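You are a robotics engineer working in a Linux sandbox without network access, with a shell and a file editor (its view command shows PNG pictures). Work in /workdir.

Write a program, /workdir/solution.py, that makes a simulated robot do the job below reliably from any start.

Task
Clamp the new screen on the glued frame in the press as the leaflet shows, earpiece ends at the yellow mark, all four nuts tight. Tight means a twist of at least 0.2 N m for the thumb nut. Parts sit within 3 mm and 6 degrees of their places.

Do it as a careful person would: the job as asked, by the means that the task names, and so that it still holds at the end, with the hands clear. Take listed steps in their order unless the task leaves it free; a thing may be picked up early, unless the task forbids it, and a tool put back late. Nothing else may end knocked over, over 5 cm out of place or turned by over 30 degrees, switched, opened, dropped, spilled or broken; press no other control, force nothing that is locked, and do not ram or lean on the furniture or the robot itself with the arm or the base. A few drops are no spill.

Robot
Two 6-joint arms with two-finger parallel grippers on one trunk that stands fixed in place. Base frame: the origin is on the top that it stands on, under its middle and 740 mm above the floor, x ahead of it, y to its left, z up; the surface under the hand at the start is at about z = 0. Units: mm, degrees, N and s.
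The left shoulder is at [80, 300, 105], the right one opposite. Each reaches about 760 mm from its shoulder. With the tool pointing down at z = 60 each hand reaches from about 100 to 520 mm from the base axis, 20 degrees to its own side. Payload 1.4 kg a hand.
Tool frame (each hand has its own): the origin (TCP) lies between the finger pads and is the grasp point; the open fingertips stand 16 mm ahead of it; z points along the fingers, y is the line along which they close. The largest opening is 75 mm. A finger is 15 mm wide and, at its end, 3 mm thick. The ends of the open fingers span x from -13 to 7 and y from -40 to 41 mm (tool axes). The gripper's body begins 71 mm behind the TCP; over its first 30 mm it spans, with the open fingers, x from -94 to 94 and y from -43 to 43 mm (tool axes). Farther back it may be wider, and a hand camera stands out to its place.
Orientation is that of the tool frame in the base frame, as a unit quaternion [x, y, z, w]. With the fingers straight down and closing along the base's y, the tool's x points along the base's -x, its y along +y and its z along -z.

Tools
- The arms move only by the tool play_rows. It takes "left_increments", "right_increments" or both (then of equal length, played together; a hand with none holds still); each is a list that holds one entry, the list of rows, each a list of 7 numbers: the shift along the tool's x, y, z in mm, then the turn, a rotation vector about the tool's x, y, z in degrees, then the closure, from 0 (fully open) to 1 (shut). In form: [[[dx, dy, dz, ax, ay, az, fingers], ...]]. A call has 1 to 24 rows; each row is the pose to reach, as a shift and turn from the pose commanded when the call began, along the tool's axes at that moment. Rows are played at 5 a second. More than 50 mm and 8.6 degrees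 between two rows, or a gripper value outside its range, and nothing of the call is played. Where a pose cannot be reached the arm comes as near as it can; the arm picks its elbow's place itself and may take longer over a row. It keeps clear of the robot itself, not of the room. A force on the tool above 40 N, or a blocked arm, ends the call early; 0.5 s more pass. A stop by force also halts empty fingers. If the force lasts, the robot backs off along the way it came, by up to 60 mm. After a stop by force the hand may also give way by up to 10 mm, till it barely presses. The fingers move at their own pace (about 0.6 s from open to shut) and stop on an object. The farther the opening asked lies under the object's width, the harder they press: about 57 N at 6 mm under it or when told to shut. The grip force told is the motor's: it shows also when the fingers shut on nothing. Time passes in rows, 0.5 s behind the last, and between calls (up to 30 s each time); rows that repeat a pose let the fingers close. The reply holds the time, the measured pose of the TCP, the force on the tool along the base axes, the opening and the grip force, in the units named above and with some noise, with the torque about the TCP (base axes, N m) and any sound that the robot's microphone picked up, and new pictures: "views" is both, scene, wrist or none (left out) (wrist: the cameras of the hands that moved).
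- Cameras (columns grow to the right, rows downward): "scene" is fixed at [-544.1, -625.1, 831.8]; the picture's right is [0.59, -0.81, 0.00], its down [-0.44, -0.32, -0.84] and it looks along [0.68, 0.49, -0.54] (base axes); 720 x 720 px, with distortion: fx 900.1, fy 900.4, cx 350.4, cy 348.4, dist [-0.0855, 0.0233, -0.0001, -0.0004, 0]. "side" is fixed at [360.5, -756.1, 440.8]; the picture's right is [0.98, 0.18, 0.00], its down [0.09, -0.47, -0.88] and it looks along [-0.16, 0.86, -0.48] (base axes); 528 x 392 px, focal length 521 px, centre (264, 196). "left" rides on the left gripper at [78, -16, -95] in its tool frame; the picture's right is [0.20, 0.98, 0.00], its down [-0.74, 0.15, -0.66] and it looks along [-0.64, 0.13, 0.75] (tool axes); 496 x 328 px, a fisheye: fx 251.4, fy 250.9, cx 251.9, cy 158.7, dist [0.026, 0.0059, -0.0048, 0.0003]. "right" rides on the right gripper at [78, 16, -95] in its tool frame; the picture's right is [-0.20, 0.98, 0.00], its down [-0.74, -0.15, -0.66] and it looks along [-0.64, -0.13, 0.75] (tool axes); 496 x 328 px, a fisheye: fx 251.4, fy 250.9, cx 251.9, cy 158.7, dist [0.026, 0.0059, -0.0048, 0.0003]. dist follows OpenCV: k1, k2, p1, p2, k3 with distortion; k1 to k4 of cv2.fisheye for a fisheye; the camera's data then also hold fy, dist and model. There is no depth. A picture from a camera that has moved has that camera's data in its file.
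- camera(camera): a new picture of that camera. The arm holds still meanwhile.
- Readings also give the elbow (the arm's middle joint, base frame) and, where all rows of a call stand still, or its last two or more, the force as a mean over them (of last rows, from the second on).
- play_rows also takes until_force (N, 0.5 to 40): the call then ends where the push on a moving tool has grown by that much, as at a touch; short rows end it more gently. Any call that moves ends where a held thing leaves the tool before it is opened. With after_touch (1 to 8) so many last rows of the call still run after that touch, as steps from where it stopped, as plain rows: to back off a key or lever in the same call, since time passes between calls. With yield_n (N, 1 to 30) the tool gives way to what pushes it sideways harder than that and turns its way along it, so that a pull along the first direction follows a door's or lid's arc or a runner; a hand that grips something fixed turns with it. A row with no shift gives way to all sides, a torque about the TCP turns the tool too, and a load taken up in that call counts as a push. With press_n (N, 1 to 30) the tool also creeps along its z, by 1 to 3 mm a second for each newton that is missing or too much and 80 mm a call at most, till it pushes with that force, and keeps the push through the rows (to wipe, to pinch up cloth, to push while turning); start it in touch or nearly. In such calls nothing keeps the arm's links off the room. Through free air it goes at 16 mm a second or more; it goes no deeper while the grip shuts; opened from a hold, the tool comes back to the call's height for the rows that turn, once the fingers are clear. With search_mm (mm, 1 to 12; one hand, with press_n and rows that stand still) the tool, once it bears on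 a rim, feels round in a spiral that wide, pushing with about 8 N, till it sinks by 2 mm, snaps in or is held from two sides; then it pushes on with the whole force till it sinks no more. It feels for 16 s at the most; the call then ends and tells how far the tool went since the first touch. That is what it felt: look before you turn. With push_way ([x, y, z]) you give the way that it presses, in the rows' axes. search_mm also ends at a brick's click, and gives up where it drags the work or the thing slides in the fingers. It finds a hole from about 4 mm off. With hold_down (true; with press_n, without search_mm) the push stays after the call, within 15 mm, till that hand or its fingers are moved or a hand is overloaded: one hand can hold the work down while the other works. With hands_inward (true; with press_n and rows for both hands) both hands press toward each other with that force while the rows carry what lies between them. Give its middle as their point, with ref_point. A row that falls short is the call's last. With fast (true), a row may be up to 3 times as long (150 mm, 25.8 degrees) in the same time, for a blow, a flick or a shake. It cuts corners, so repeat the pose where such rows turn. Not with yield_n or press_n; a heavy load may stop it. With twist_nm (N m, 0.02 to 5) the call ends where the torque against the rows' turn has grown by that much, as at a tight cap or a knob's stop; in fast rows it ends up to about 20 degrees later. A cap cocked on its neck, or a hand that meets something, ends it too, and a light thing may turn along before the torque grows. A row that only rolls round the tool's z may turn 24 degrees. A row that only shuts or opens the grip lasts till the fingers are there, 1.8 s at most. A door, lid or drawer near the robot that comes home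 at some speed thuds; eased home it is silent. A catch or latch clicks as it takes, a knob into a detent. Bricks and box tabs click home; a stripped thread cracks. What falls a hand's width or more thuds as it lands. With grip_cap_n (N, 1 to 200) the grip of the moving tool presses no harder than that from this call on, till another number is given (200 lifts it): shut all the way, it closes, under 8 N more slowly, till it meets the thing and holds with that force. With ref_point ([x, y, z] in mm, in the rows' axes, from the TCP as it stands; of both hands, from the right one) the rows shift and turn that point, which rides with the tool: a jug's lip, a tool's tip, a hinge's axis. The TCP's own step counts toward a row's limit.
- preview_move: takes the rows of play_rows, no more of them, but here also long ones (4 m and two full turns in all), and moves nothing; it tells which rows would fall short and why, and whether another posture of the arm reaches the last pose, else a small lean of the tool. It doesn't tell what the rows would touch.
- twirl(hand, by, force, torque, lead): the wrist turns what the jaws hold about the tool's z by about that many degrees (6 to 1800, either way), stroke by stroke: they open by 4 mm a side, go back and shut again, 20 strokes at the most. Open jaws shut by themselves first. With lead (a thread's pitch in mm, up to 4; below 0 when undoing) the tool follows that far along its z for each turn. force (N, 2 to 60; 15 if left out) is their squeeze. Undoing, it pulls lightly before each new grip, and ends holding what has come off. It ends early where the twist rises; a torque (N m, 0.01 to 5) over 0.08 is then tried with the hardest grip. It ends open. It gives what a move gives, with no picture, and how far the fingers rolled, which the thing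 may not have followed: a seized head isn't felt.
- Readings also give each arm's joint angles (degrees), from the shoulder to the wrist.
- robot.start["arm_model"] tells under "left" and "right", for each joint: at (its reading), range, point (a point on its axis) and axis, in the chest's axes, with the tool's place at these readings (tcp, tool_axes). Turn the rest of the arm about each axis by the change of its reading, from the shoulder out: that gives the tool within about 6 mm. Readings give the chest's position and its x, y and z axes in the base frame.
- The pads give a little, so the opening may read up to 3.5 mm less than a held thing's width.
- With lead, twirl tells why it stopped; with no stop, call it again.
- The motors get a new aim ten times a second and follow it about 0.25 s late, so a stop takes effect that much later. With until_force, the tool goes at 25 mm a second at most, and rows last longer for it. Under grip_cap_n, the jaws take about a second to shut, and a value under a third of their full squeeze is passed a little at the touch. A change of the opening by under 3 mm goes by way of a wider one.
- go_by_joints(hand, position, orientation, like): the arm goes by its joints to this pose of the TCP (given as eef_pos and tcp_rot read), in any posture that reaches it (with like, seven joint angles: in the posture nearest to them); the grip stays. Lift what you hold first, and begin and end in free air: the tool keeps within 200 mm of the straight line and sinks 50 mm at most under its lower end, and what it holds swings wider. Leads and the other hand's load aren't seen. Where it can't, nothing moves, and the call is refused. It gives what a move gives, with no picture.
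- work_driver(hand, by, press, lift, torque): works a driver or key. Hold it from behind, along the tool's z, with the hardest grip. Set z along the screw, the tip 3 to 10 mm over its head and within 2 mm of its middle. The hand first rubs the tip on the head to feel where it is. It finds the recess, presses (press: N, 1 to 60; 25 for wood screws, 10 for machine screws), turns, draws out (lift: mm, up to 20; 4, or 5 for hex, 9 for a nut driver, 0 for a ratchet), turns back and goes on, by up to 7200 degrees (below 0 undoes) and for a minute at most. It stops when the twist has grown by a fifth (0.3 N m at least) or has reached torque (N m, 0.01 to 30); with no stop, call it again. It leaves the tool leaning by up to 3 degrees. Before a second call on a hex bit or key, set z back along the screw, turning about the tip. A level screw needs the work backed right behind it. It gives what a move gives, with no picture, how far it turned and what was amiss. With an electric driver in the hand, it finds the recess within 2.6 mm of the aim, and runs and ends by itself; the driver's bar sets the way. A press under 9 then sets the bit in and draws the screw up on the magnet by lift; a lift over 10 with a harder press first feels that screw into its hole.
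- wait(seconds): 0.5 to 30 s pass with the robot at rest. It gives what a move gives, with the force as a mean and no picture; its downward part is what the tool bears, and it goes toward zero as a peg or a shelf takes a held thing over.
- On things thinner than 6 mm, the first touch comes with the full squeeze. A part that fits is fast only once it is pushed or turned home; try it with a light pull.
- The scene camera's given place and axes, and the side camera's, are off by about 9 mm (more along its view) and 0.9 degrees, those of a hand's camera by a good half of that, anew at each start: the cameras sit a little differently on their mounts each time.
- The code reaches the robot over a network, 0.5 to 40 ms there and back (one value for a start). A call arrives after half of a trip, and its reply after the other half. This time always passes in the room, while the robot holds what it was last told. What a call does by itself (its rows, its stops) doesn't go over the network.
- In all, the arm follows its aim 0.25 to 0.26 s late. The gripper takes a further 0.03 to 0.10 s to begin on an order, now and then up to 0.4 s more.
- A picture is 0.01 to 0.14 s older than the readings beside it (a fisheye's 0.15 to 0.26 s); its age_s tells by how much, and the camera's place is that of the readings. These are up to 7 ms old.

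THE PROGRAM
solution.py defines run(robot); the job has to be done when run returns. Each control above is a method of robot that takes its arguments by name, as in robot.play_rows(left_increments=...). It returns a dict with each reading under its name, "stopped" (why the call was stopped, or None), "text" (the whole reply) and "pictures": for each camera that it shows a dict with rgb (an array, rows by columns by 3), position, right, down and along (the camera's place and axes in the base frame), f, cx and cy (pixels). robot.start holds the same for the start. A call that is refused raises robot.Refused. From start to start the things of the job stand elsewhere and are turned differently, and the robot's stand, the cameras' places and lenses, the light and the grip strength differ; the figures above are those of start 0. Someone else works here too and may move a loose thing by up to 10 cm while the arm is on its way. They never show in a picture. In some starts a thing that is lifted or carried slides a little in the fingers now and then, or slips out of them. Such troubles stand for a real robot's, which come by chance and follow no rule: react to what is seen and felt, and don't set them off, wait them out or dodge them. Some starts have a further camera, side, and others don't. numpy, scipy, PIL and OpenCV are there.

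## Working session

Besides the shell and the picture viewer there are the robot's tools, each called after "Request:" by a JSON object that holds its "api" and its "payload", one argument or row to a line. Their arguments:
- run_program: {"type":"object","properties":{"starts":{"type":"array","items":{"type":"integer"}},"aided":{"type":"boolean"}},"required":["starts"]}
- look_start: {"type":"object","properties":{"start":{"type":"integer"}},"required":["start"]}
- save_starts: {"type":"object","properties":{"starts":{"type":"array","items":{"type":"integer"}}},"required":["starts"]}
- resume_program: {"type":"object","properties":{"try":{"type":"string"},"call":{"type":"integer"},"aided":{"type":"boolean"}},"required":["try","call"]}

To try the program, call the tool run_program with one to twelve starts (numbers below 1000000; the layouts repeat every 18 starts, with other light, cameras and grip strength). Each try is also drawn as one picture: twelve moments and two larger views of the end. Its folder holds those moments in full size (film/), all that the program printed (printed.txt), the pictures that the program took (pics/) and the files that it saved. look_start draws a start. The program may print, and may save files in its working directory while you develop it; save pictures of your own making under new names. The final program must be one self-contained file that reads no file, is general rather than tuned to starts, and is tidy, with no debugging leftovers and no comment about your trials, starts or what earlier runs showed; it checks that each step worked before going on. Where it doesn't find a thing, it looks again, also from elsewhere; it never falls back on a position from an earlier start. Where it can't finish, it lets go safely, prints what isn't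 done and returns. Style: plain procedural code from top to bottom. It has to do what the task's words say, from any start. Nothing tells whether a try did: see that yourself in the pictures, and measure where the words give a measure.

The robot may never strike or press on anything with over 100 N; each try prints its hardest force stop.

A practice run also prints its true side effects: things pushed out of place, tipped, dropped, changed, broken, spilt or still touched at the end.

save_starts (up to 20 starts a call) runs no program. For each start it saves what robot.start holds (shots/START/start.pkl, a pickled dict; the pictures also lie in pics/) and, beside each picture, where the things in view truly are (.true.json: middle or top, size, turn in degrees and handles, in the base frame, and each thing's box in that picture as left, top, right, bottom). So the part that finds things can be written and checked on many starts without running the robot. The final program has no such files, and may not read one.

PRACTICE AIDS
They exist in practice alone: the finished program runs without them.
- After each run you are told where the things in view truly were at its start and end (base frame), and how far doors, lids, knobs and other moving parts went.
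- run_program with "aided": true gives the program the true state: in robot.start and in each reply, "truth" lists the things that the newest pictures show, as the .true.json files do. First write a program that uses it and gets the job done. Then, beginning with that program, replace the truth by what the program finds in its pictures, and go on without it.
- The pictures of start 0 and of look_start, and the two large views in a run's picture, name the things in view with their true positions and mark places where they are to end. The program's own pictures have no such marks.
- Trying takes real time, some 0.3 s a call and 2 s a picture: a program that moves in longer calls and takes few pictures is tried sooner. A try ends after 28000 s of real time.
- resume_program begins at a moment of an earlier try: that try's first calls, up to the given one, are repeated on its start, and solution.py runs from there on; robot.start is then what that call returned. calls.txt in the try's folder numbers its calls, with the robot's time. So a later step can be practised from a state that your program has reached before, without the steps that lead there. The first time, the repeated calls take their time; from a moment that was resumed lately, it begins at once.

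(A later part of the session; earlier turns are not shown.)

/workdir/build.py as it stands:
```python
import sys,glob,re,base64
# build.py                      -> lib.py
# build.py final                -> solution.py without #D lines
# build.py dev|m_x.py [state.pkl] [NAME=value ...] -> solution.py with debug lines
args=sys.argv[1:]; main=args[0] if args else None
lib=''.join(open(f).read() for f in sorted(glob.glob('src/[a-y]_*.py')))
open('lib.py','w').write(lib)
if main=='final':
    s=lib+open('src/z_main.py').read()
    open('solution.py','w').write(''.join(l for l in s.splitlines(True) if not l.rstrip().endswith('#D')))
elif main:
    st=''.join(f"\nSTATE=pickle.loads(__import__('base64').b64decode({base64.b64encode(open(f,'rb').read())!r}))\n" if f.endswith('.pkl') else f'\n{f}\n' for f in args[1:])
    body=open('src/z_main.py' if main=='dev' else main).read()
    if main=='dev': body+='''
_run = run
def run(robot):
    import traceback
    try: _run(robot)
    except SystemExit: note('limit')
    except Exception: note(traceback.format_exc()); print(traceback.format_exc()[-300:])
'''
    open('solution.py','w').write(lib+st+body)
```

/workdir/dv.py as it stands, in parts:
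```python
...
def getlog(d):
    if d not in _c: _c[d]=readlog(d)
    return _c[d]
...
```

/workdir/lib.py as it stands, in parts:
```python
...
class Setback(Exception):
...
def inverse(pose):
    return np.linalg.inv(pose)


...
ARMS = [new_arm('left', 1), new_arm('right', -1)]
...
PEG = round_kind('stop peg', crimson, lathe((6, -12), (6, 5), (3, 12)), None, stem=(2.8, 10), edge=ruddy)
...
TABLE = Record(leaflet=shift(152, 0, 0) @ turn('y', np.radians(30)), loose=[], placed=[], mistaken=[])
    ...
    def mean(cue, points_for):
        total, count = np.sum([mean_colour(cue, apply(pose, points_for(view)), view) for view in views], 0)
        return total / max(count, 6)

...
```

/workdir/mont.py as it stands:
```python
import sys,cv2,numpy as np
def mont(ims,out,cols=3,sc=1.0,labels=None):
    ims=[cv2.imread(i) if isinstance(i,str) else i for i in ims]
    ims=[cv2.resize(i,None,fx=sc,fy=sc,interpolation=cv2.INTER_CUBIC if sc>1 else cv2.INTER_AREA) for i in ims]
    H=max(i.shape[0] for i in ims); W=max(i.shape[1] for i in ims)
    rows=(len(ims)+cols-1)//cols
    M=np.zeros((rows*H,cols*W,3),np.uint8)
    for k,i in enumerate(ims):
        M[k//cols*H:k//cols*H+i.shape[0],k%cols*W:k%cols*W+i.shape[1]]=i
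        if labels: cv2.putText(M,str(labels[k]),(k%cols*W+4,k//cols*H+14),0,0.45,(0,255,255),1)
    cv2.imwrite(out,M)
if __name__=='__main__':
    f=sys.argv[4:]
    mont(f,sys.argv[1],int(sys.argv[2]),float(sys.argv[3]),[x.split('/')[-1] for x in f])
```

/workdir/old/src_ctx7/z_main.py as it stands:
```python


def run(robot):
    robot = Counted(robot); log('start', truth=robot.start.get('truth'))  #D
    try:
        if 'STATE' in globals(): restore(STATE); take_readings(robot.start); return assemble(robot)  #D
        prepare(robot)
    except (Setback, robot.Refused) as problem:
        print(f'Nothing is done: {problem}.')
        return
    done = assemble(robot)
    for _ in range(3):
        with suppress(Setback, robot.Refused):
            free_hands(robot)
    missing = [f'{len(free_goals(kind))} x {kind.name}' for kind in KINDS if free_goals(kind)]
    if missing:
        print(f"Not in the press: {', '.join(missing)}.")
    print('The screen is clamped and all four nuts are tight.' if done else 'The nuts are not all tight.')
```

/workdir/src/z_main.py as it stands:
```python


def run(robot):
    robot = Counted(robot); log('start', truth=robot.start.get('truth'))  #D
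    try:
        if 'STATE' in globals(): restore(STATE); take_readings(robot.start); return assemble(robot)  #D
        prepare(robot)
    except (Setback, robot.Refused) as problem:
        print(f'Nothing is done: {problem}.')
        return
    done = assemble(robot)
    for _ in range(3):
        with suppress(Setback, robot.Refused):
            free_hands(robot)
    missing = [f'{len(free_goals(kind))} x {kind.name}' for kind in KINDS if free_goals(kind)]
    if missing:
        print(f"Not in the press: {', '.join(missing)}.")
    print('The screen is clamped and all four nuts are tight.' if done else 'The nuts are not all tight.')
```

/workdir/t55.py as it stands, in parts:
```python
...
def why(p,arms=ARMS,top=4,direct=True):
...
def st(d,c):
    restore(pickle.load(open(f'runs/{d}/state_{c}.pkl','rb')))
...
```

```bash
cd /workdir && export OMP_NUM_THREADS=1 && python fin.py $(for i in 1 6 8 11 13 16 10 9 0 15 4; do echo 020_start$i; done); cat dv.py | head -80; cat tr.py
```

```text
020_start1 pad:0 0 0 0 0 0 | frame:0 0 0 5 0 0 | scree:0 2 0 0 0 0 | plate:0 1 0 0 0 0 | bar:0 0 0 0 0 0 | space:0 0 0 0 0 0 | nut:0 0 0 0 0 0 | end 0 0 0 0 1 0
     {'pad': ([0, 1, 26], 0, 90.0), 'frame': ([0, 0, 33], 0, -89.0), 'screen': ([0, 0, 36], 0, -89.0), 'plate': ([0, 0, 44], 0, -89.0)}
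020_start6 pad:0 0 0 0 0 0 | frame:0 0 0 0 0 0 | scree:0 0 0 0 0 0 | plate:0 0 0 0 0 0 | bar:0 0 0 0 0 0 | space:0 0 0 0 0 0 | nut:0 0 0 0 0 0 | end 0 0 0 0 0 0
     {'pad': ([0, -1, 26], 0, 90.0), 'frame': ([1, 0, 33], 0, -90.0), 'screen': ([0, -1, 36], 0, -90.0), 'plate': ([0, -1, 44], 0, 90.0)}
020_start8 pad:0 0 0 0 0 0 | frame:0 0 0 1 0 13 | scree:0 0 0 1 0 13 | plate:0 0 0 2 0 0 | bar:0 0 0 2 0 0 | space:0 0 0 2 0 0 | nut:0 0 0 3 0 0 | end 0 0 0 0 0 0
     {'pad': ([0, 0, 26], 0, 90.0), 'frame': ([0, -1, 33], 0, -90.0), 'screen': ([0, 0, 36], 0, -90.0), 'plate': ([0, -1, 44], 0, -90.0)}
020_start11 pad:0 0 0 0 0 0 | frame:0 0 0 2 0 0 | scree:1 0 0 1 0 0 | plate:0 0 0 2 0 0 | bar:0 0 0 3 0 0 | space:0 0 0 2 0 0 | nut:0 0 0 0 0 0 | end 0 0 0 0 0 0
     {'pad': ([0, 0, 26], 0, -91.0), 'frame': ([0, -1, 33], 0, -90.0), 'screen': ([0, -1, 36], 0, -90.0), 'plate': ([0, 0, 44], 0, -90.0)}
020_start13 pad:0 0 0 0 0 0 | frame:0 0 0 0 0 0 | scree:0 0 0 0 0 1 | plate:0 0 0 4 0 1 | bar:0 0 0 3 0 0 | space:0 0 0 3 0 0 | nut:0 0 0 2 0 0 | end 0 0 0 2 1 0
     {'pad': ([0, -1, 26], 0, 90.0), 'frame': ([-1, 2, 33], 0, -90.0), 'screen': ([-1, 1, 36], 0, -90.0), 'plate': ([-1, -1, 44], 0, -90.0)}
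020_start16 pad:0 0 0 0 0 0 | frame:0 0 0 5 9 0 | scree:0 0 0 0 90 0 | plate:0 0 1 0 90 0 | bar:0 0 0 0 90 0 | space:0 0 0 0 90 0 | nut:0 0 0 0 90 0 | end 0 0 0 0 90 0
     {'pad': ([0, 0, 26], 0, -90.0), 'frame': ([-1, 0, 33], 0, -88.0), 'screen': ([-1, -1, 36], 0, -88.0), 'plate': ([0, 0, 44], 0, -90.0)}
020_start10 pad:0 0 0 0 0 0 | frame:0 0 0 5 0 0 | scree:0 0 0 5 0 0 | plate:0 90 90 1 0 0 | end 0 90 90 1 0 0
     {'pad': ([-1, 0, 27], 0, -90.0), 'frame': ([0, 0, 33], 0, -90.0), 'screen': ([0, 0, 37], 0, -90.0), 'plate': ([0, 0, 45], 0, 90.0)}
020_start9 pad:0 0 0 0 0 0 | frame:0 0 5 0 0 0 | scree:0 0 4 0 0 0 | plate:0 0 4 0 0 0 | bar:0 0 3 0 0 0 | space:0 0 3 0 0 0 | nut:0 0 0 0 0 0 | end 0 0 3 0 0 0
     {'pad': ([0, 0, 26], 0, 90.0), 'frame': ([-1, 1, 33], 0, -90.0), 'screen': ([-1, 1, 36], 0, -90.0), 'plate': ([-1, -1, 44], 0, -90.0)}
020_start0 pad:0 0 0 0 0 0 | frame:0 0 0 0 0 0 | scree:0 0 0 0 0 0 | plate:0 0 0 0 0 0 | bar:0 0 0 0 0 0 | space:0 0 0 0 0 0 | nut:0 0 0 0 0 0 | end 0 0 0 0 0 0
     {'pad': ([0, 0, 26], 0, -90.0), 'frame': ([0, 1, 33], 0, -90.0), 'screen': ([0, 0, 36], 0, -90.0), 'plate': ([-1, 0, 44], 0, -90.0)}
020_start15 pad:0 0 0 0 0 0 | frame:0 0 0 0 0 0 | scree:0 0 0 0 0 0 | plate:0 0 0 6 3 0 | bar:0 0 0 6 0 0 | space:0 0 0 6 0 1 | nut:0 0 0 0 0 0 | end 0 0 0 0 0 0
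     {'pad': ([1, 0, 26], 0, 90.0), 'frame': ([1, 0, 33], 0, -90.0), 'screen': ([1, 0, 36], 0, -90.0), 'plate': ([1, -1, 44], 0, 90.0)}
020_start4 pad:0 0 0 0 0 0 | frame:0 0 0 0 0 0 | scree:0 1 0 0 6 90 | plate:0 0 0 0 3 90 | bar:0 0 0 0 2 90 | space:0 0 0 0 0 90 | nut:0 0 0 0 0 90 | end 0 1 0 0 0 90
     {'pad': ([0, 0, 26], 0, 91.0), 'frame': ([0, 1, 33], 0, -89.0), 'screen': ([1, 1, 36], 0, -89.0), 'plate': ([0, 1, 44], 0, -90.0)}
from lib import *
import lib,glob,re,os
from mont import mont
from PIL import Image
KN={k.name:k for k in KINDS}
def readlog(d):
    L=[]
    with open(f'runs/{d}/log.pkl','rb') as f:
        while True:
            try: L.append(pickle.load(f))
            except Exception: break
    files=[f for f in sorted(glob.glob(f'runs/{d}/pics/*.png'),key=lambda f:int(os.path.basename(f).split('_')[0])) if re.search('_(left|right).png',f) and not os.path.basename(f).startswith('000_')]
    P=[]
    for i,e in enumerate(L):
        if e['tag']=='pic': e['truth']=L[i-1].get('truth'); e['t']=L[i-1].get('t'); e['i']=i; P.append(e)
    if len(files)>len(P): files=files[-len(P):] if P and not np.array_equal(np.array(Image.open(files[0]))[100,100:140,:3],P[0]['sig']) else files
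    for e,f in zip(P,files): e['file']=f; e['call']=int(os.path.basename(f).split('_')[0])
    return L,P
def view_of(e,state=None):
    restore(state or e['state']); arm=[a for a in ARMS if a.name==e['h']][0]; arm.joints=e['q']; arm.opening=e['w']
    return arm,make_view(arm,dict(e['pic'],rgb=np.array(Image.open(e['file']))[...,:3]))
def crop(v,c,half=(60,60),sc=4,draw=(),gain=1.0):
    M=np.array([[sc,0,-sc*(c[0]-half[0])],[0,sc,-sc*(c[1]-half[1])]],float)
    im=cv2.warpAffine(np.clip(255*(np.clip(v.rgb*gain,0,255)/255)**0.8,0,255).astype(np.uint8)[...,::-1].copy(),M,(2*half[0]*sc,2*half[1]*sc),flags=cv2.INTER_CUBIC)
    for pts,col in draw:
        for p in pixels(v,apply(inverse(v.camera),pts)):
            q=M@[*p,1]
            if np.abs(q).max()<5000: cv2.circle(im,(int(round(q[0])),int(round(q[1]))),1,col,-1)
    return im
def tcp_px(v,p=(0,0,16)): return pixels(v,apply(inverse(v.arm.mount),[p]))[0]
def overlay(arm,v):
    d=[(np.vstack([ring(3,24,h,12) for h in HOLES]+[ring(3,STUD_TOP,s,12) for s in STUDS]),(0,255,0))]
    if arm.held:
        T=tool_pose(arm)@arm.held.pose; k=arm.held.kind
        d.append((sample_line(outline(apply(T,k.body),v.camera[:3,3]),2)[0],(255,255,0)))
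        if k is PEG: d.append((apply(T,ring(2.5,-22,count=12)),(0,255,255)))
        for r,c in k.bores: d.append((apply(T,ring(r,k.half,c,12)),(0,255,255)))
    return d
def sheet(P,idx,half=(55,55),sc=3,cols=4,out='v/a.png',over=True,at=(0,0,16)):
    ims=[]
    for i in idx:
        arm,v=view_of(P[i]); ims.append(crop(v,tcp_px(v,at),half,sc,overlay(arm,v) if over else ()))
    mont(ims,out,cols,1,[f"{i} t{P[i]['t']:.0f}" for i in idx])
_c={}
def getlog(d):
    if d not in _c: _c[d]=readlog(d)
    return _c[d]
def pic_after(d,t,n=0):
    return [e for e in getlog(d)[1] if e['t']>t][n]
def origin(d):
    tr=getlog(d)[0][0]['truth']; pad=[t for t in tr if t['name']=='bed pad'][0]['centre']; return np.array([pad[0]-90,pad[1]-205,0])
def truth(d,e,name):
    return [((np.array(t['centre'])-origin(d)).round().astype(int).tolist(),t['tilt'],int(t['yaw'])) for t in e['truth'] or [] if name in t['name']]
class Sheet:
    def __init__(s): s.ims=[]; s.lab=[]
    def add(s,d,t,p=None,n=0,half=(40,40),sc=4,name=None,over=False):
        e=pic_after(d,t,n); arm,v=view_of(e)
        c=tcp_px(v) if p is None else pixels(v,apply(inverse(v.camera),[p]))[0]
        s.ims.append(crop(v,c,half,sc,overlay(arm,v) if over else [(np.array([p],float),(0,255,0))] if p is not None else [])); s.lab.append(f"{d} t{e['t']:.0f}")
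        if name: print(d,e['t'],truth(d,e,name))
        return arm,v
    def save(s,cols=3,out='v/a.png'): mont(s.ims,out,cols,1,s.lab)
from dv import *
import sys
# truth trace in the press between two times
d,t0,t1=sys.argv[1],float(sys.argv[2]),float(sys.argv[3]); L,P=getlog(d); o=origin(d); prev=None
for e in L:
    if e['tag']!='play' or not t0<=e['t']<=t1: continue
    s=''
    for t in e.get('truth') or []:
        c=(np.array(t['centre'])-o).round().astype(int)
        if abs(c[0])<80 and abs(c[1])<110 and ('peg' not in t['name'] or t['tilt'] or c[2]!=31) and not any(n in t['name'] for n in sys.argv[4:]): s+=f" {t['name'].split()[-1]}{c.tolist()}t{t['tilt']}".replace(', ',',')+('' if 'peg' in t['name'] else f"y{t['yaw']:.0f}")
    print(round(e['t']),e['h'][0],e['T'][:3,3].round(1),round(e['w'],1),e['F'].round(),s if s!=prev else '='); prev=s
```

```bash
cd /workdir && for i in 16 4 10; do echo == $i; grep -n -A28 '^bed pad' runs/020_start$i/notes.txt | grep -v 'bearings\|travel' | cut -c1-170 | head -24; done
```

```text
== 16
231:bed pad left [ 90.26 205.22  18.  ] 1.0 True 2.45
235-  close fit [0.2  1.36 0.  ] ((0.93), (1.0), (1.0))
236-  settle [ 2.42 -0.7   1.01] [ 0.01  0.11 -0.26  0.05  0.05  0.04]
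237-  settle [0.2  0.21 0.24] [ 0.03  0.05 -0.17 -0.04  0.07  0.04]
238-  grip 56.6 [ 1.2 -0.3  1.3] 75 tilt 21.0 True 1.91
239-  held 176 186 0.86 [ 0.23  0.02 -1.09  0.15 -0.01 -0.24] slid 0.87 [ 0.39 -0.04 -1.47  0.17 -0.02 -0.25] 
241-  goal [ 0.  0. 27.] 3.32
243-  held 173 188 0.84 [ 0.05  0.06 -0.14  0.06  0.05 -0.3 ] slid 0.86 [ 0.12  0.05 -0.28  0.07  0.05 -0.32] 
245-  settle [ 1.73 -0.45  6.73] [ 0.07 -0.52 -0.24 -0.09  0.05  0.03]
246-  settle [ 0.68 -0.04  2.61] [ 0.08 -0.62 -0.31 -0.07  0.01 -0.  ]
247-  settle [0.49 0.57 1.36] [ 0.11 -0.6  -0.53  0.2  -0.01  0.03]
248-  held 172 185 0.84 [-0.03 -0.01  0.03  0.12  0.03 -0.18] slid 0.84 [ 0.01 -0.02 -0.04  0.12  0.03 -0.18] 
250-  rehearsed [-1.99 -0.56 29.4 ] [1.59 0.45]
251-  rehearsed [-0.97 -0.18 28.79] [2.36 0.59]
252-  poke [0.33 0.66 1.68] [2.36 0.59] [ 2.1 -1.9  0.7]
253-  held 176 186 0.86 [ 0.02  0.03 -0.06  0.15  0.02 -0.23] slid 0.86 [ 0.09  0.03 -0.19  0.14  0.02 -0.25] 
255-  poke [-0.39 -0.09  0.94] [2.17 0.2 ] [ 0.1 -0.3  2.8]
257-  sits [ 0.15 -0.55  0.56] [ 0.16  0.31 -0.06] 0.8 144 1.0
258-== call 344 t 609.1 02:32:42 cpu 54
259-glued frame left [ -0.11 204.98  18.5 ] 1.0 True 2.16
== 4
156:bed pad left [ 91.53 205.44  18.  ] 1.0 True 1.58
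159-  close fit [-1.41  1.28  0.  ] ((0.89), (1.0), (1.0))
160-  settle [ 0.36 -0.35  0.69] [-0.03 -0.02 -0.04  0.02 -0.01  0.  ]
161-  grip 56.8 [-0.7  0.5 -1.2] 75 tilt 14.0 True 1.06
162-  held 196 201 0.85 [ 1.43  0.02 -0.42  0.1  -0.18  0.31] slid 0.85 [ 1.49 -0.01 -0.57  0.09 -0.17  0.31] 
164-  goal [ 0.  0. 27.] 2.7
166-  held 198 201 0.92 [ 0.04 -0.03  0.02  0.29 -0.04  0.26] slid 0.92 [ 0.07 -0.03 -0.03  0.29 -0.05  0.25] 
168-  settle [-0.07 -0.59  1.36] [-0.15 -0.08 -0.09  0.07 -0.07  0.02]
169-  held 199 201 0.92 [ 0.04 -0.03 -0.07  0.28  0.02  0.24] slid 0.92 [ 0.08 -0.03 -0.15  0.29  0.02  0.24] 
171-  rehearsed [-2.31  0.3  24.31] [ 1.85 -0.24]
172-  rehearsed [ 0.16 -0.87 25.41] [1.72 0.46]
173-  poke [0.02 0.8  0.79] [1.72 0.46] [-1.   0.1  5.8]
174-  held 196 201 0.9 [-0.01 -0.04 -0.08  0.3   0.03  0.22] slid 0.91 [ 0.04 -0.05 -0.18  0.3   0.03  0.21] 
176-  poke [0.26 0.38 0.76] [ 1.71 -0.02] [-0.3 -0.1  6. ]
178-  sits [ 0.04 -0.29  0.49] [-0.16 -0.36 -0.51] 0.83 153 1.0
179-== call 252 t 469.8 02:30:02 cpu 38
180-glued frame left [  0.11 205.06  18.5 ] 1.0 True 1.32
183-  close fit [0.02 1.5  0.  ] ((0.84), (0.81), (1.0))
== 10
140:bed pad left [ 92.14 205.04  18.  ] 1.0 True 2.42
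144-  close fit [-1.92  0.64  0.  ] ((0.9), (1.0), (1.0))
145-  settle [-0.49 -0.85 -1.46] [-0.05  0.1  -0.03  0.03 -0.    0.01]
146-  settle [-0.09 -0.96  0.09] [-0.09  0.13 -0.09  0.07  0.04  0.03]
147-  grip 56.8 [1.  0.7 1. ] 75 tilt 21.0 True 1.88
148-  held 204 209 0.91 [ 0.38 -0.01 -0.55  0.18  0.11 -0.  ] slid 0.91 [ 0.42 -0.02 -0.65  0.18  0.1   0.  ] 
150-  goal [ 0.  0. 27.] 3.3
152-  held 203 209 0.88 [ 0.07 -0.   -0.17  0.21  0.07  0.02] slid 0.88 [ 0.08 -0.   -0.2   0.22  0.07  0.02] 
154-  settle [ 0.41 -0.8   7.02] [-0.12 -0.63 -0.06 -0.02 -0.05 -0.06]
155-  settle [ 1.39 -1.06  1.79] [-0.11 -0.7  -0.09 -0.21 -0.05 -0.01]
156-  settle [-0.39 -0.02  0.15] [-0.11 -0.66 -0.18 -0.06 -0.01  0.03]
157-  held 209 209 0.91 [ 0.06 -0.   -0.12  0.22 -0.    0.01] slid 0.91 [ 0.06  0.   -0.13  0.22 -0.01  0.02] 
159-  rehearsed [-0.39 -0.28 31.36] [0.31 0.22]
160-  rehearsed [-1.07 -0.36 29.36] [1.17 0.51]
161-  poke [-1.02 -0.37  1.35] [1.17 0.51] [ 0.5 -0.3  0.4]
162-  held 205 210 0.88 [-0.02 -0.01  0.02  0.18 -0.01  0.03] slid 0.89 [-0.   -0.01 -0.01  0.18 -0.01  0.03] 
164-  poke [-0.53 -0.14  0.98] [1.78 0.74] [-0.4  0.4  0.1]
166-  sits [-0.88 -0.74  0.4 ] [ 0.17 -0.07 -0.15] 0.86 135 1.0
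167-== call 239 t 435.3 02:26:10 cpu 26
168-glued frame left [  1.55 204.24  18.5 ] 1.0 True 2.13
```

```bash
cd /workdir && grep -n '^round' runs/020_start*/notes.txt | cut -c1-120; awk '/^round/{n++} n>=2 && n<4' runs/020_start9/notes.txt | grep 'screw\|^nut\|^round' | awk '{ if ($1=="screw") printf "%s:%s ", $2,$3; else print "\n" $0 }' | cut -c1-260; cat runs/020_start9/printed.txt | tail -5
```

```text
runs/020_start0/notes.txt:634:round [False, False, False, False] [4.94 5.   5.   5.  ]
runs/020_start0/notes.txt:660:round [False, False, False, False] [5.54 5.54 5.44 5.54]
runs/020_start0/notes.txt:762:round [np.False_, np.False_, np.True_, np.False_] [6.04 6.05 6.02 6.05]
runs/020_start0/notes.txt:831:round [np.True_, np.True_, np.True_, np.True_] [6.25 6.06 6.03 6.16]
runs/020_start0/notes.txt:867:round [np.True_, np.True_, np.True_, np.True_] [6.27 6.13 6.04 6.17]
runs/020_start0/notes.txt:887:round [np.True_, np.True_, np.True_, np.True_] [6.28 6.14 6.05 6.19]
runs/020_start1/notes.txt:595:round [False, False, False, False] [5. 5. 5. 5.]
runs/020_start1/notes.txt:627:round [False, False, False, False] [5.6 5.6 5.6 5.6]
runs/020_start1/notes.txt:800:round [np.True_, np.True_, np.True_, np.True_] [6.16 6.16 6.15 6.18]
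runs/020_start1/notes.txt:823:round [np.True_, np.True_, np.True_, np.True_] [6.17 6.18 6.18 6.19]
runs/020_start11/notes.txt:737:round [False, False, False, False] [5. 5. 5. 5.]
runs/020_start11/notes.txt:769:round [False, False, False, False] [5.6 5.6 5.6 5.6]
runs/020_start11/notes.txt:937:round [np.True_, np.True_, np.True_, np.True_] [6.18 6.15 6.17 6.13]
runs/020_start11/notes.txt:968:round [np.True_, np.True_, np.True_, np.True_] [6.19 6.17 6.21 6.16]
runs/020_start11/notes.txt:998:round [np.True_, np.True_, np.True_, np.True_] [6.2  6.18 6.24 6.19]
runs/020_start11/notes.txt:1026:round [np.True_, np.True_, np.True_, np.True_] [6.21 6.2  6.29 6.21]
runs/020_start11/notes.txt:1046:round [np.True_, np.True_, np.True_, np.True_] [6.22 6.21 6.3  6.23]
runs/020_start13/notes.txt:766:round [False, False, False, False] [5. 5. 5. 5.]
runs/020_start13/notes.txt:795:round [False, False, False, False] [5.6 5.6 5.6 5.6]
runs/020_start13/notes.txt:971:round [np.True_, np.True_, np.True_, np.True_] [6.17 6.16 6.13 6.16]
runs/020_start13/notes.txt:995:round [np.True_, np.True_, np.True_, np.True_] [6.18 6.18 6.14 6.19]
runs/020_start15/notes.txt:614:round [False, False, False, False] [5.   5.   4.98 5.  ]
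runs/020_start15/notes.txt:640:round [False, False, False, False] [5.58 5.58 5.58 5.58]
runs/020_start15/notes.txt:817:round [np.False_, np.True_, np.True_, np.True_] [6.18 6.16 6.12 6.15]
runs/020_start15/notes.txt:846:round [np.True_, np.True_, np.True_, np.True_] [6.2  6.17 6.16 6.17]
runs/020_start15/notes.txt:867:round [np.True_, np.True_, np.True_, np.True_] [6.23 6.18 6.17 6.18]
runs/020_start16/notes.txt:846:round [False, False, False, False] [5. 5. 5. 5.]
runs/020_start16/notes.txt:875:round [False, False, False, False] [5.6 5.6 5.6 5.6]
runs/020_start16/notes.txt:1044:round [np.True_, np.True_, np.True_, np.True_] [6.17 6.09 6.18 6.11]
runs/020_start16/notes.txt:1073:round [np.True_, np.True_, np.True_, np.True_] [6.18 6.13 6.19 6.15]
runs/020_start16/notes.txt:1094:round [np.True_, np.True_, np.True_, np.True_] [6.19 6.15 6.2  6.16]
runs/020_start4/notes.txt:633:round [False, False, False, False] [5. 5. 5. 5.]
runs/020_start4/notes.txt:659:round [False, False, False, False] [5.6 5.6 5.6 5.6]
runs/020_start4/notes.txt:812:round [np.False_, np.True_, np.True_, np.True_] [6.2  6.18 6.08 6.19]
runs/020_start4/notes.txt:850:round [np.True_, np.True_, np.True_, np.True_] [6.3  6.2  6.09 6.2 ]
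runs/020_start4/notes.txt:874:round [np.True_, np.True_, np.True_, np.True_] [6.32 6.22 6.1  6.21]
runs/020_start6/notes.txt:778:round [False, False, False, False] [4.94 5.   5.   4.99]
runs/020_start6/notes.txt:804:round [False, False, False, False] [5.54 5.54 5.48 5.54]
runs/020_start6/notes.txt:888:round [False, np.False_, np.True_, np.False_] [6.08 6.08 6.05 6.08]
runs/020_start6/notes.txt:921:round [np.True_, np.True_, np.True_, np.True_] [6.09 6.13 6.06 6.12]
runs/020_start6/notes.txt:945:round [np.True_, np.True_, np.True_, np.True_] [6.13 6.14 6.07 6.13]
runs/020_start6/notes.txt:968:round [np.True_, np.True_, np.True_, np.True_] [6.16 6.15 6.08 6.14]
runs/020_start6/notes.txt:991:round [np.True_, np.True_, np.True_, np.True_] [6.19 6.16 6.08 6.15]
runs/020_start6/notes.txt:1017:round [np.True_, np.True_, np.True_, np.True_] [6.24 6.17 6.09 6.16]
runs/020_start6/notes.txt:1036:round [np.True_, np.True_, np.True_, np.True_] [6.25 6.18 6.1  6.16]
runs/020_start8/notes.txt:664:round [False, False, False, False] [5. 5. 5. 5.]
runs/020_start8/notes.txt:693:round [False, False, False, False] [5.6 5.6 5.6 5.6]
runs/020_start8/notes.txt:825:round [np.False_, np.True_, np.True_, np.True_] [6.2  6.17 6.1  6.18]
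runs/020_start8/notes.txt:845:round [np.True_, np.True_, np.True_, np.True_] [6.21 6.18 6.12 6.19]
runs/020_start9/notes.txt:836:round [False, False, False, False] [4.93 5.   4.98 5.  ]
runs/020_start9/notes.txt:862:round [False, False, False, False] [5.53 5.53 5.43 5.53]
runs/020_start9/notes.txt:946:round [False, False, np.False_, np.False_] [6.03 6.03 6.04 6.04]
runs/020_start9/notes.txt:1054:round [np.True_, np.True_, np.True_, np.True_] [6.53 6.18 6.14 6.18]
runs/020_start9/notes.txt:1102:round [np.True_, np.True_, np.True_, np.True_] [6.6  6.24 6.15 6.23]
runs/020_start9/notes.txt:1134:round [np.True_, np.True_, np.True_, np.True_] [6.61 6.27 6.17 6.27]
runs/020_start9/notes.txt:1165:round [np.True_, np.True_, np.True_, np.True_] [6.62 6.31 6.18 6.32]
runs/020_start9/notes.txt:1199:round [np.True_, np.True_, np.True_, np.True_] [6.63 6.35 6.2  6.37]
runs/020_start9/notes.txt:1227:round [np.True_, np.True_, np.True_, np.True_] [6.64 6.39 6.21 6.39]
runs/020_start9/notes.txt:1252:round [np.True_, np.True_, np.True_, np.True_] [6.65 6.43 6.23 6.4 ]

round [False, False, False, False] [5.53 5.53 5.43 5.53]

nut left [52. 38.] 5.53 6.03 232.0 8.0
3.44:0.1 6.88:0.03 180.0:0.08 
nut left [-52. -38.] 5.53 6.03 224.0 15.0
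3.44:0.09 6.88:0.05 168.81:0.0 172.25:0.1 175.69:0.14 180.0:0.13 
nut left [ 52. -38.] 5.43 6.03 164.0 15.0
3.44:0.06 6.88:0.08 106.64:-0.04 110.08:0.08 113.52:0.07 117.28:-0.01 120.72:0.1 124.16:0.04 157.44:-0.08 160.88:0.12 164.32:0.1 3.44:0.17 6.52:0.11 9.96:0.17 13.03:0.16 16.19:0.23 18.84:0.15 22.06:0.21 24.85:0.11 28.29:0.17 31.37:0.2 34.23:0.15 37.46:0.23 40.
nut left [-52.  38.] 5.53 6.03 224.0 15.0
3.44:0.08 6.88:0.06 115.57:0.01 119.01:0.17 122.09:0.19 125.03:0.2 127.89:0.18 130.9:0.18 133.91:0.2 136.77:0.24 139.35:0.19 142.29:0.19 145.22:0.2 148.09:0.25 150.59:0.25 153.1:0.18 156.11:0.26 158.54:0.23 161.19:0.28 163.48:0.25 165.99:0.24 168.57:0.25 171.0
round [False, False, np.False_, np.False_] [6.03 6.03 6.04 6.04]

nut left [52. 38.] 6.03 6.63 232.0 8.0
3.44:0.04 6.88:0.11 131.59:0.01 135.03:0.2 137.89:0.2 140.76:0.19 143.69:0.21 146.49:0.25 148.99:0.26 151.43:0.25 153.93:0.26 156.37:0.25 158.88:0.34 160.74:0.29 162.96:0.33 164.89:0.31 166.97:0.38 168.54:0.33 170.48:0.33 172.41:0.36 174.13:0.36 175.85:0.38 17
nut left [-52. -38.] 6.03 6.63 224.0 15.0
3.44:0.14 6.73:0.27 9.1:0.21 11.89:0.26 14.32:0.26 16.76:0.28 19.05:0.34 20.91:0.3 23.06:0.36 24.78:0.34 26.64:0.29 28.86:0.26 31.3:0.36 33.02:0.3 35.17:0.34 37.03:0.37 38.67:0.38 40.25:0.36 41.97:0.43 43.4:0.38 44.98:0.36 46.7:0.37 48.34:0.36 50.06:0.37 51.71
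nut left [ 52. -38.] 6.04 6.63 164.0 15.0
3.44:0.2 6.3:0.22 9.02:0.35 10.81:0.25 13.32:0.32 15.33:0.29 17.55:0.26 19.98:0.33 21.92:0.31 23.99:0.35 25.78:0.39 27.29:0.33 29.22:0.34 31.08:0.42 32.52:0.35 34.31:0.37 35.95:0.44 37.39:0.52 
nut left [-52.  38.] 6.04 6.63 224.0 15.0
3.44:0.28 5.73:0.29 7.95:0.27 10.31:0.24 12.89:0.25 15.4:0.35 17.19:0.33 19.12:0.32 21.13:0.33 23.06:0.34 24.92:0.37 26.57:0.32 28.58:0.43 30.01:0.33 31.94:0.36 33.66:0.35 35.45:0.4 36.88:0.39 38.39:0.41 39.82:0.39 41.32:0.37 42.97:0.36 44.69:0.24 47.27:0.35 4
Setback: the spacer is not where it was.
Setback: the spacer is not where it was.
Setback: the spacer is not where it was.
Setback: the spacer is not where it was.
The nuts are not all tight.
```

```bash
cd /workdir && cat > t89.py <<'E'
import glob,numpy as np,re
for f in sorted(glob.glob('runs/020_start*/notes.txt')):
    n=0; A={}; h=None
    for l in open(f):
        if l.startswith('round'): n+=1
        if l.startswith('nut '): h=l.split()[1]
        if n<2 and l.startswith('    screw'):
            w=l.split(); a,t=float(w[1]),float(w[2])
            A.setdefault((h,'first' if a<4 else 'second' if a<7.5 else 'long'),[]).append(t)
    print(f[5:16],{k:(round(float(np.mean(v)),2),round(float(np.std(v)),2),len(v)) for k,v in A.items()})
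E
python t89.py; ls runs/020_start9; grep -h -i 'nut' runs/020_start9/*.txt | grep -v '^nut \|^thumb\|screw' | head
```

```text
020_start0/ {('left', 'first'): (0.03, 0.02, 38), ('left', 'second'): (0.03, 0.02, 38), ('left', 'long'): (0.04, 0.02, 38)}
020_start1/ {('left', 'first'): (0.04, 0.02, 46), ('left', 'second'): (0.04, 0.02, 46), ('left', 'long'): (0.04, 0.03, 46)}
020_start10 {}
020_start11 {('left', 'first'): (0.04, 0.02, 46), ('left', 'second'): (0.04, 0.02, 46), ('left', 'long'): (0.05, 0.02, 46)}
020_start13 {('left', 'first'): (0.04, 0.02, 39), ('left', 'second'): (0.04, 0.03, 39), ('left', 'long'): (0.05, 0.03, 39)}
020_start14 {}
020_start15 {('left', 'first'): (0.04, 0.02, 36), ('left', 'second'): (0.04, 0.02, 36), ('left', 'long'): (0.04, 0.03, 36)}
020_start16 {('right', 'first'): (0.04, 0.03, 41), ('right', 'second'): (0.04, 0.02, 41), ('right', 'long'): (0.04, 0.02, 41)}
020_start4/ {('left', 'first'): (0.03, 0.02, 35), ('left', 'second'): (0.04, 0.02, 35), ('left', 'long'): (0.05, 0.03, 35)}
020_start6/ {('left', 'first'): (0.04, 0.02, 36), ('left', 'second'): (0.04, 0.02, 36), ('left', 'long'): (0.04, 0.02, 36)}
020_start8/ {('left', 'first'): (0.04, 0.02, 40), ('left', 'second'): (0.05, 0.02, 40), ('left', 'long'): (0.04, 0.02, 40)}
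020_start9/ {('left', 'first'): (0.04, 0.02, 37), ('left', 'second'): (0.05, 0.02, 37), ('left', 'long'): (0.04, 0.02, 37)}
calls.txt
film
film.png
log.pkl
notes.txt
pics
printed.txt
solution.py
state_101.pkl
state_1255.pkl
state_1301.pkl
state_132.pkl
state_1406.pkl
state_1530.pkl
state_156.pkl
state_1592.pkl
state_1638.pkl
state_1683.pkl
state_1731.pkl
state_1773.pkl
state_185.pkl
state_208.pkl
state_234.pkl
state_267.pkl
state_296.pkl
state_322.pkl
state_371.pkl
state_398.pkl
state_424.pkl
state_447.pkl
state_472.pkl
state_497.pkl
state_523.pkl
state_526.pkl
state_54.pkl
state_574.pkl
state_58.pkl
state_580.pkl
state_589.pkl
state_605.pkl
state_653.pkl
state_659.pkl
state_707.pkl
state_710.pkl
state_758.pkl
state_764.pkl
state_770.pkl
state_773.pkl
state_78.pkl
state_821.pkl
state_844.pkl
state_885.pkl
state_916.pkl
state_943.pkl
state_968.pkl
The nuts are not all tight.
```

```bash
cd /workdir && export OMP_NUM_THREADS=1 && python build.py && cat > t90.py <<'E'
from t55 import *
L,P=getlog('020_start14')
for t in L[0]['truth']: print(t['name'],t['centre'],t['tilt'])
st('020_start14',236)
p=[p for p in TABLE.loose if p.kind is PEG][0]
for a in ARMS: a.shunned=[]
print((inverse(ARMS[1].base)@p.pose)[:3,3],p.pose); why(p,top=6,direct=False)
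E
python t90.py; grep -v 'bearings\|settle\|held\|poke' runs/020_start14/notes.txt | sed -n '40,90p' | cut -c1-220
```

```text
bed pad [430.0, 255.0, 18.0] 0
glued frame [340.0, 255.0, 19.0] 0
new screen [250.0, 255.0, 17.0] 0
pressure plate [495.0, -208.0, 12.0] 6
stop peg [282.0, -104.0, 25.0] 0
stop peg [198.0, -318.0, 17.0] 0
stop peg [147.0, -304.0, 17.0] 0
stop peg [154.0, -177.0, 17.0] 0
stop peg [410.0, -296.0, 25.0] 0
stop peg [108.0, -210.0, 17.0] 0
clamp bar [309.0, 347.0, 13.0] 0
clamp bar [152.0, 252.0, 5.0] 0
nylon spacer [156.0, 62.0, 5.0] 0
nylon spacer [411.0, -384.0, 5.0] 0
nylon spacer [286.0, -164.0, 13.0] 0
nylon spacer [325.0, -263.0, 13.0] 0
[  89.64 -221.79   22.  ] [[   1.      0.      0.   -234.52]
 [  -0.      1.      0.   -260.84]
 [   0.      0.      1.     22.  ]
 [   0.      0.      0.      1.  ]]
part stop peg [-234.52 -260.84   22.  ] axis [0. 0. 1.] feet [array([-269.,  249.]), array([-288., -351.])]
   left Gtilt 28 tilt 28 room 16.5 gap 13.8 [  6. -19.  16.] pick inf seat 0.7 elbow [-34.]
   left Gtilt 40 tilt 40 room 29.6 gap 13.8 [  6. -19.  16.] pick inf seat 0.0 elbow [-33.]
   left Gtilt 35 tilt 35 room 24.1 gap 13.8 [  6. -19.  16.] pick inf seat 0.7 elbow [-34.]
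   left Gtilt -20 tilt 20 room 9.4 gap 13.6 [ -6. -19.  16.] pick inf seat 0.7 elbow [-35.]
   left Gtilt 44 tilt 44 room 33.9 gap 13.8 [  6. -19.  16.] pick inf seat 0.1 elbow [-33.]
   left Gtilt 28 tilt 28 room 16.4 gap 15.3 [  6. -19.  16.] pick inf seat 0.7 elbow [-33.]
   right Gtilt 21 tilt 21 room 20.8 gap 13.8 [  6. -19.  16.] pick inf seat 2.8 elbow [-19.]
   right Gtilt 21 tilt 21 room 21.1 gap 15.3 [  6. -19.  16.] pick inf seat 2.8 elbow [-19.]
   right Gtilt -20 tilt 20 room 16.4 gap 13.6 [ -6. -19.  16.] pick 14.8 seat inf elbow [-5.]
   right Gtilt -10 tilt 10 room 18.6 gap 13.7 [ -6. -19.  16.] pick 15.9 seat inf elbow [-5.]
   right Gtilt -20 tilt 20 room 16.0 gap 15.1 [ -6. -19.  16.] pick 14.8 seat inf elbow [-5.]
   right Gtilt -10 tilt 10 room 18.2 gap 15.2 [ -6. -19.  16.] pick 15.9 seat inf elbow [-5.]
  sits [ 2.88 -0.56  0.31] [0.47 0.16 0.01] 0.17 96 0.0
  sits [-1.86 -2.55  0.25] [ 0.43 -0.92  0.02] 0.13 138 0.0
== call 189 t 337.2 02:22:53 cpu 24
stop peg right [  51.5  -341.92   14.82] 0.0 True 5.64
  travel right 0.0 1
  close fit [ 1.04 -0.94 -0.99] ((0.82), (0.99), (-0.01))
  grip 10.5 [-1.1  0.4 -0.2] 32.0 tilt 44.0 True 6.24
  goal [ 35.5 -52.   36. ] 3.13
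  travel right 0.5 3
  pushed 0.16 [ 0.4 -1.   0.5]
  sits [ 0.04  0.29 -0.17] [ 0.38 -0.37 -0.07] 0.98 42 0.97
== call 211 t 376.9 02:24:01 cpu 25
stop peg right [-193.48 -353.64   22.  ] 1.0 True 9.09
  travel right 0.25 3
  close fit [-0.91 -0.28  0.  ] ((0.93), (1.0), (1.0))
  grip 10.6 [ 0.5 -0.7  0. ] 32.0 tilt 20.0 True 8.85
  goal [35.5 52.  36. ] 7.24
  travel right 0.5 3
  pushed 0.37 [-0.8  0.3  0.2]
  sits [ 0.41 -0.01 -0.23] [ 0.4   0.1  -0.03] 0.84 40 0.98
== call 236 t 423.4 02:25:22 cpu 27
shove stop peg right [-234.52 -260.84   22.  ] [-58.54  58.84   0.  ] 20.93
  travel right 0.25 3
  stop: None ["right hand out of reach, approached as far as the arm can: row 1 (row 1: the arm would meet the robot's body; short by 17.0 mm and 0.0 degrees)"]
SETBACK the right arm did not get through: out of reach
== call 240 t 435.7 02:25:40 cpu 32
  travel right 0.0 1
  sits [-2.76  2.88 -0.01] [-1.33 -1.16 -0.06] 0.22 133 0.0
== call 288 t 520.3 02:28:08 cpu 39
shove stop peg right [-233.81 -261.6    22.  ] [ 0.65 58.    0.  ] 20.61
  preview : row 17 (row 17: the arm would meet the robot's body; short by 7.0 mm and 0.0 degrees; another posture of the arm reaches 
  preview : row 17 (row 17: the arm would meet the robot's body; short by 10.0 mm and 0.0 degrees; another posture of the arm reaches
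  preview : row 16 (row 16: the arm would meet the robot's body; short by 10.0 mm and 0.0 degrees; another posture of the arm reaches
  preview : row 17 (row 17: the arm would meet the robot's body; short by 7.0 mm and 0.0 degrees; another posture of the arm reaches 
  preview : row 17 (row 17: the arm would meet the robot's body; short by 9.0 mm and 0.0 degrees; another posture of the arm reaches 
  preview : row 16 (row 16: the arm would meet the robot's body; short by 9.0 mm and 0.0 degrees; another posture of the arm reaches 
  preview : row 15 (row 15: the arm would meet the robot's body; short by 8.0 mm and 0.0 degrees; another posture of the arm reaches 
  preview : row 19 (row 19: the arm would meet the robot's body; short by 9.0 mm and 0.0 degrees; another posture of the arm reaches 
  preview : row 19 (row 19: the arm would meet the robot's body; short by 9.0 mm and 0.0 degrees; another posture of the arm reaches 
  preview : row 19 (row 19: the arm would meet the robot's body; short by 8.0 mm and 0.0 degrees; another posture of the arm reaches 
== call 298 t 520.3 02:28:27 cpu 45
shove stop peg right [-233.81 -261.6    22.  ] [-58.02  59.35   0.  ] 21.23
  preview : row 17 (row 17: the arm would meet the robot's body; short by 15.0 mm and 0.0 degrees; another posture of the arm reaches
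  preview : row 17 (row 17: the arm would meet the robot's body; short by 16.0 mm and 0.0 degrees; another posture of the arm reaches
  preview : row 17 (row 17: the arm would meet the robot's body; short by 19.0 mm and 0.0 degrees; another posture of the arm reaches
  preview : row 17 (row 17: the arm would meet the robot's body; short by 17.0 mm and 0.0 degrees; another posture of the arm reaches
  preview : row 16 (row 16: the arm would meet the robot's body; short by 17.0 mm and 0.0 degrees; another posture of the arm reaches
  preview : row 15 (row 15: the arm would meet the robot's body; short by 19.0 mm and 0.0 degrees; another posture of the arm reaches
  preview : row 15 (row 15: the arm would meet the robot's body; short by 17.0 mm and 0.0 degrees; another posture of the arm reaches
  preview : row 15 (row 15: the arm would meet the robot's body; short by 20.0 mm and 0.0 degrees; another posture of the arm reaches
== call 306 t 520.3 02:28:41 cpu 50
```

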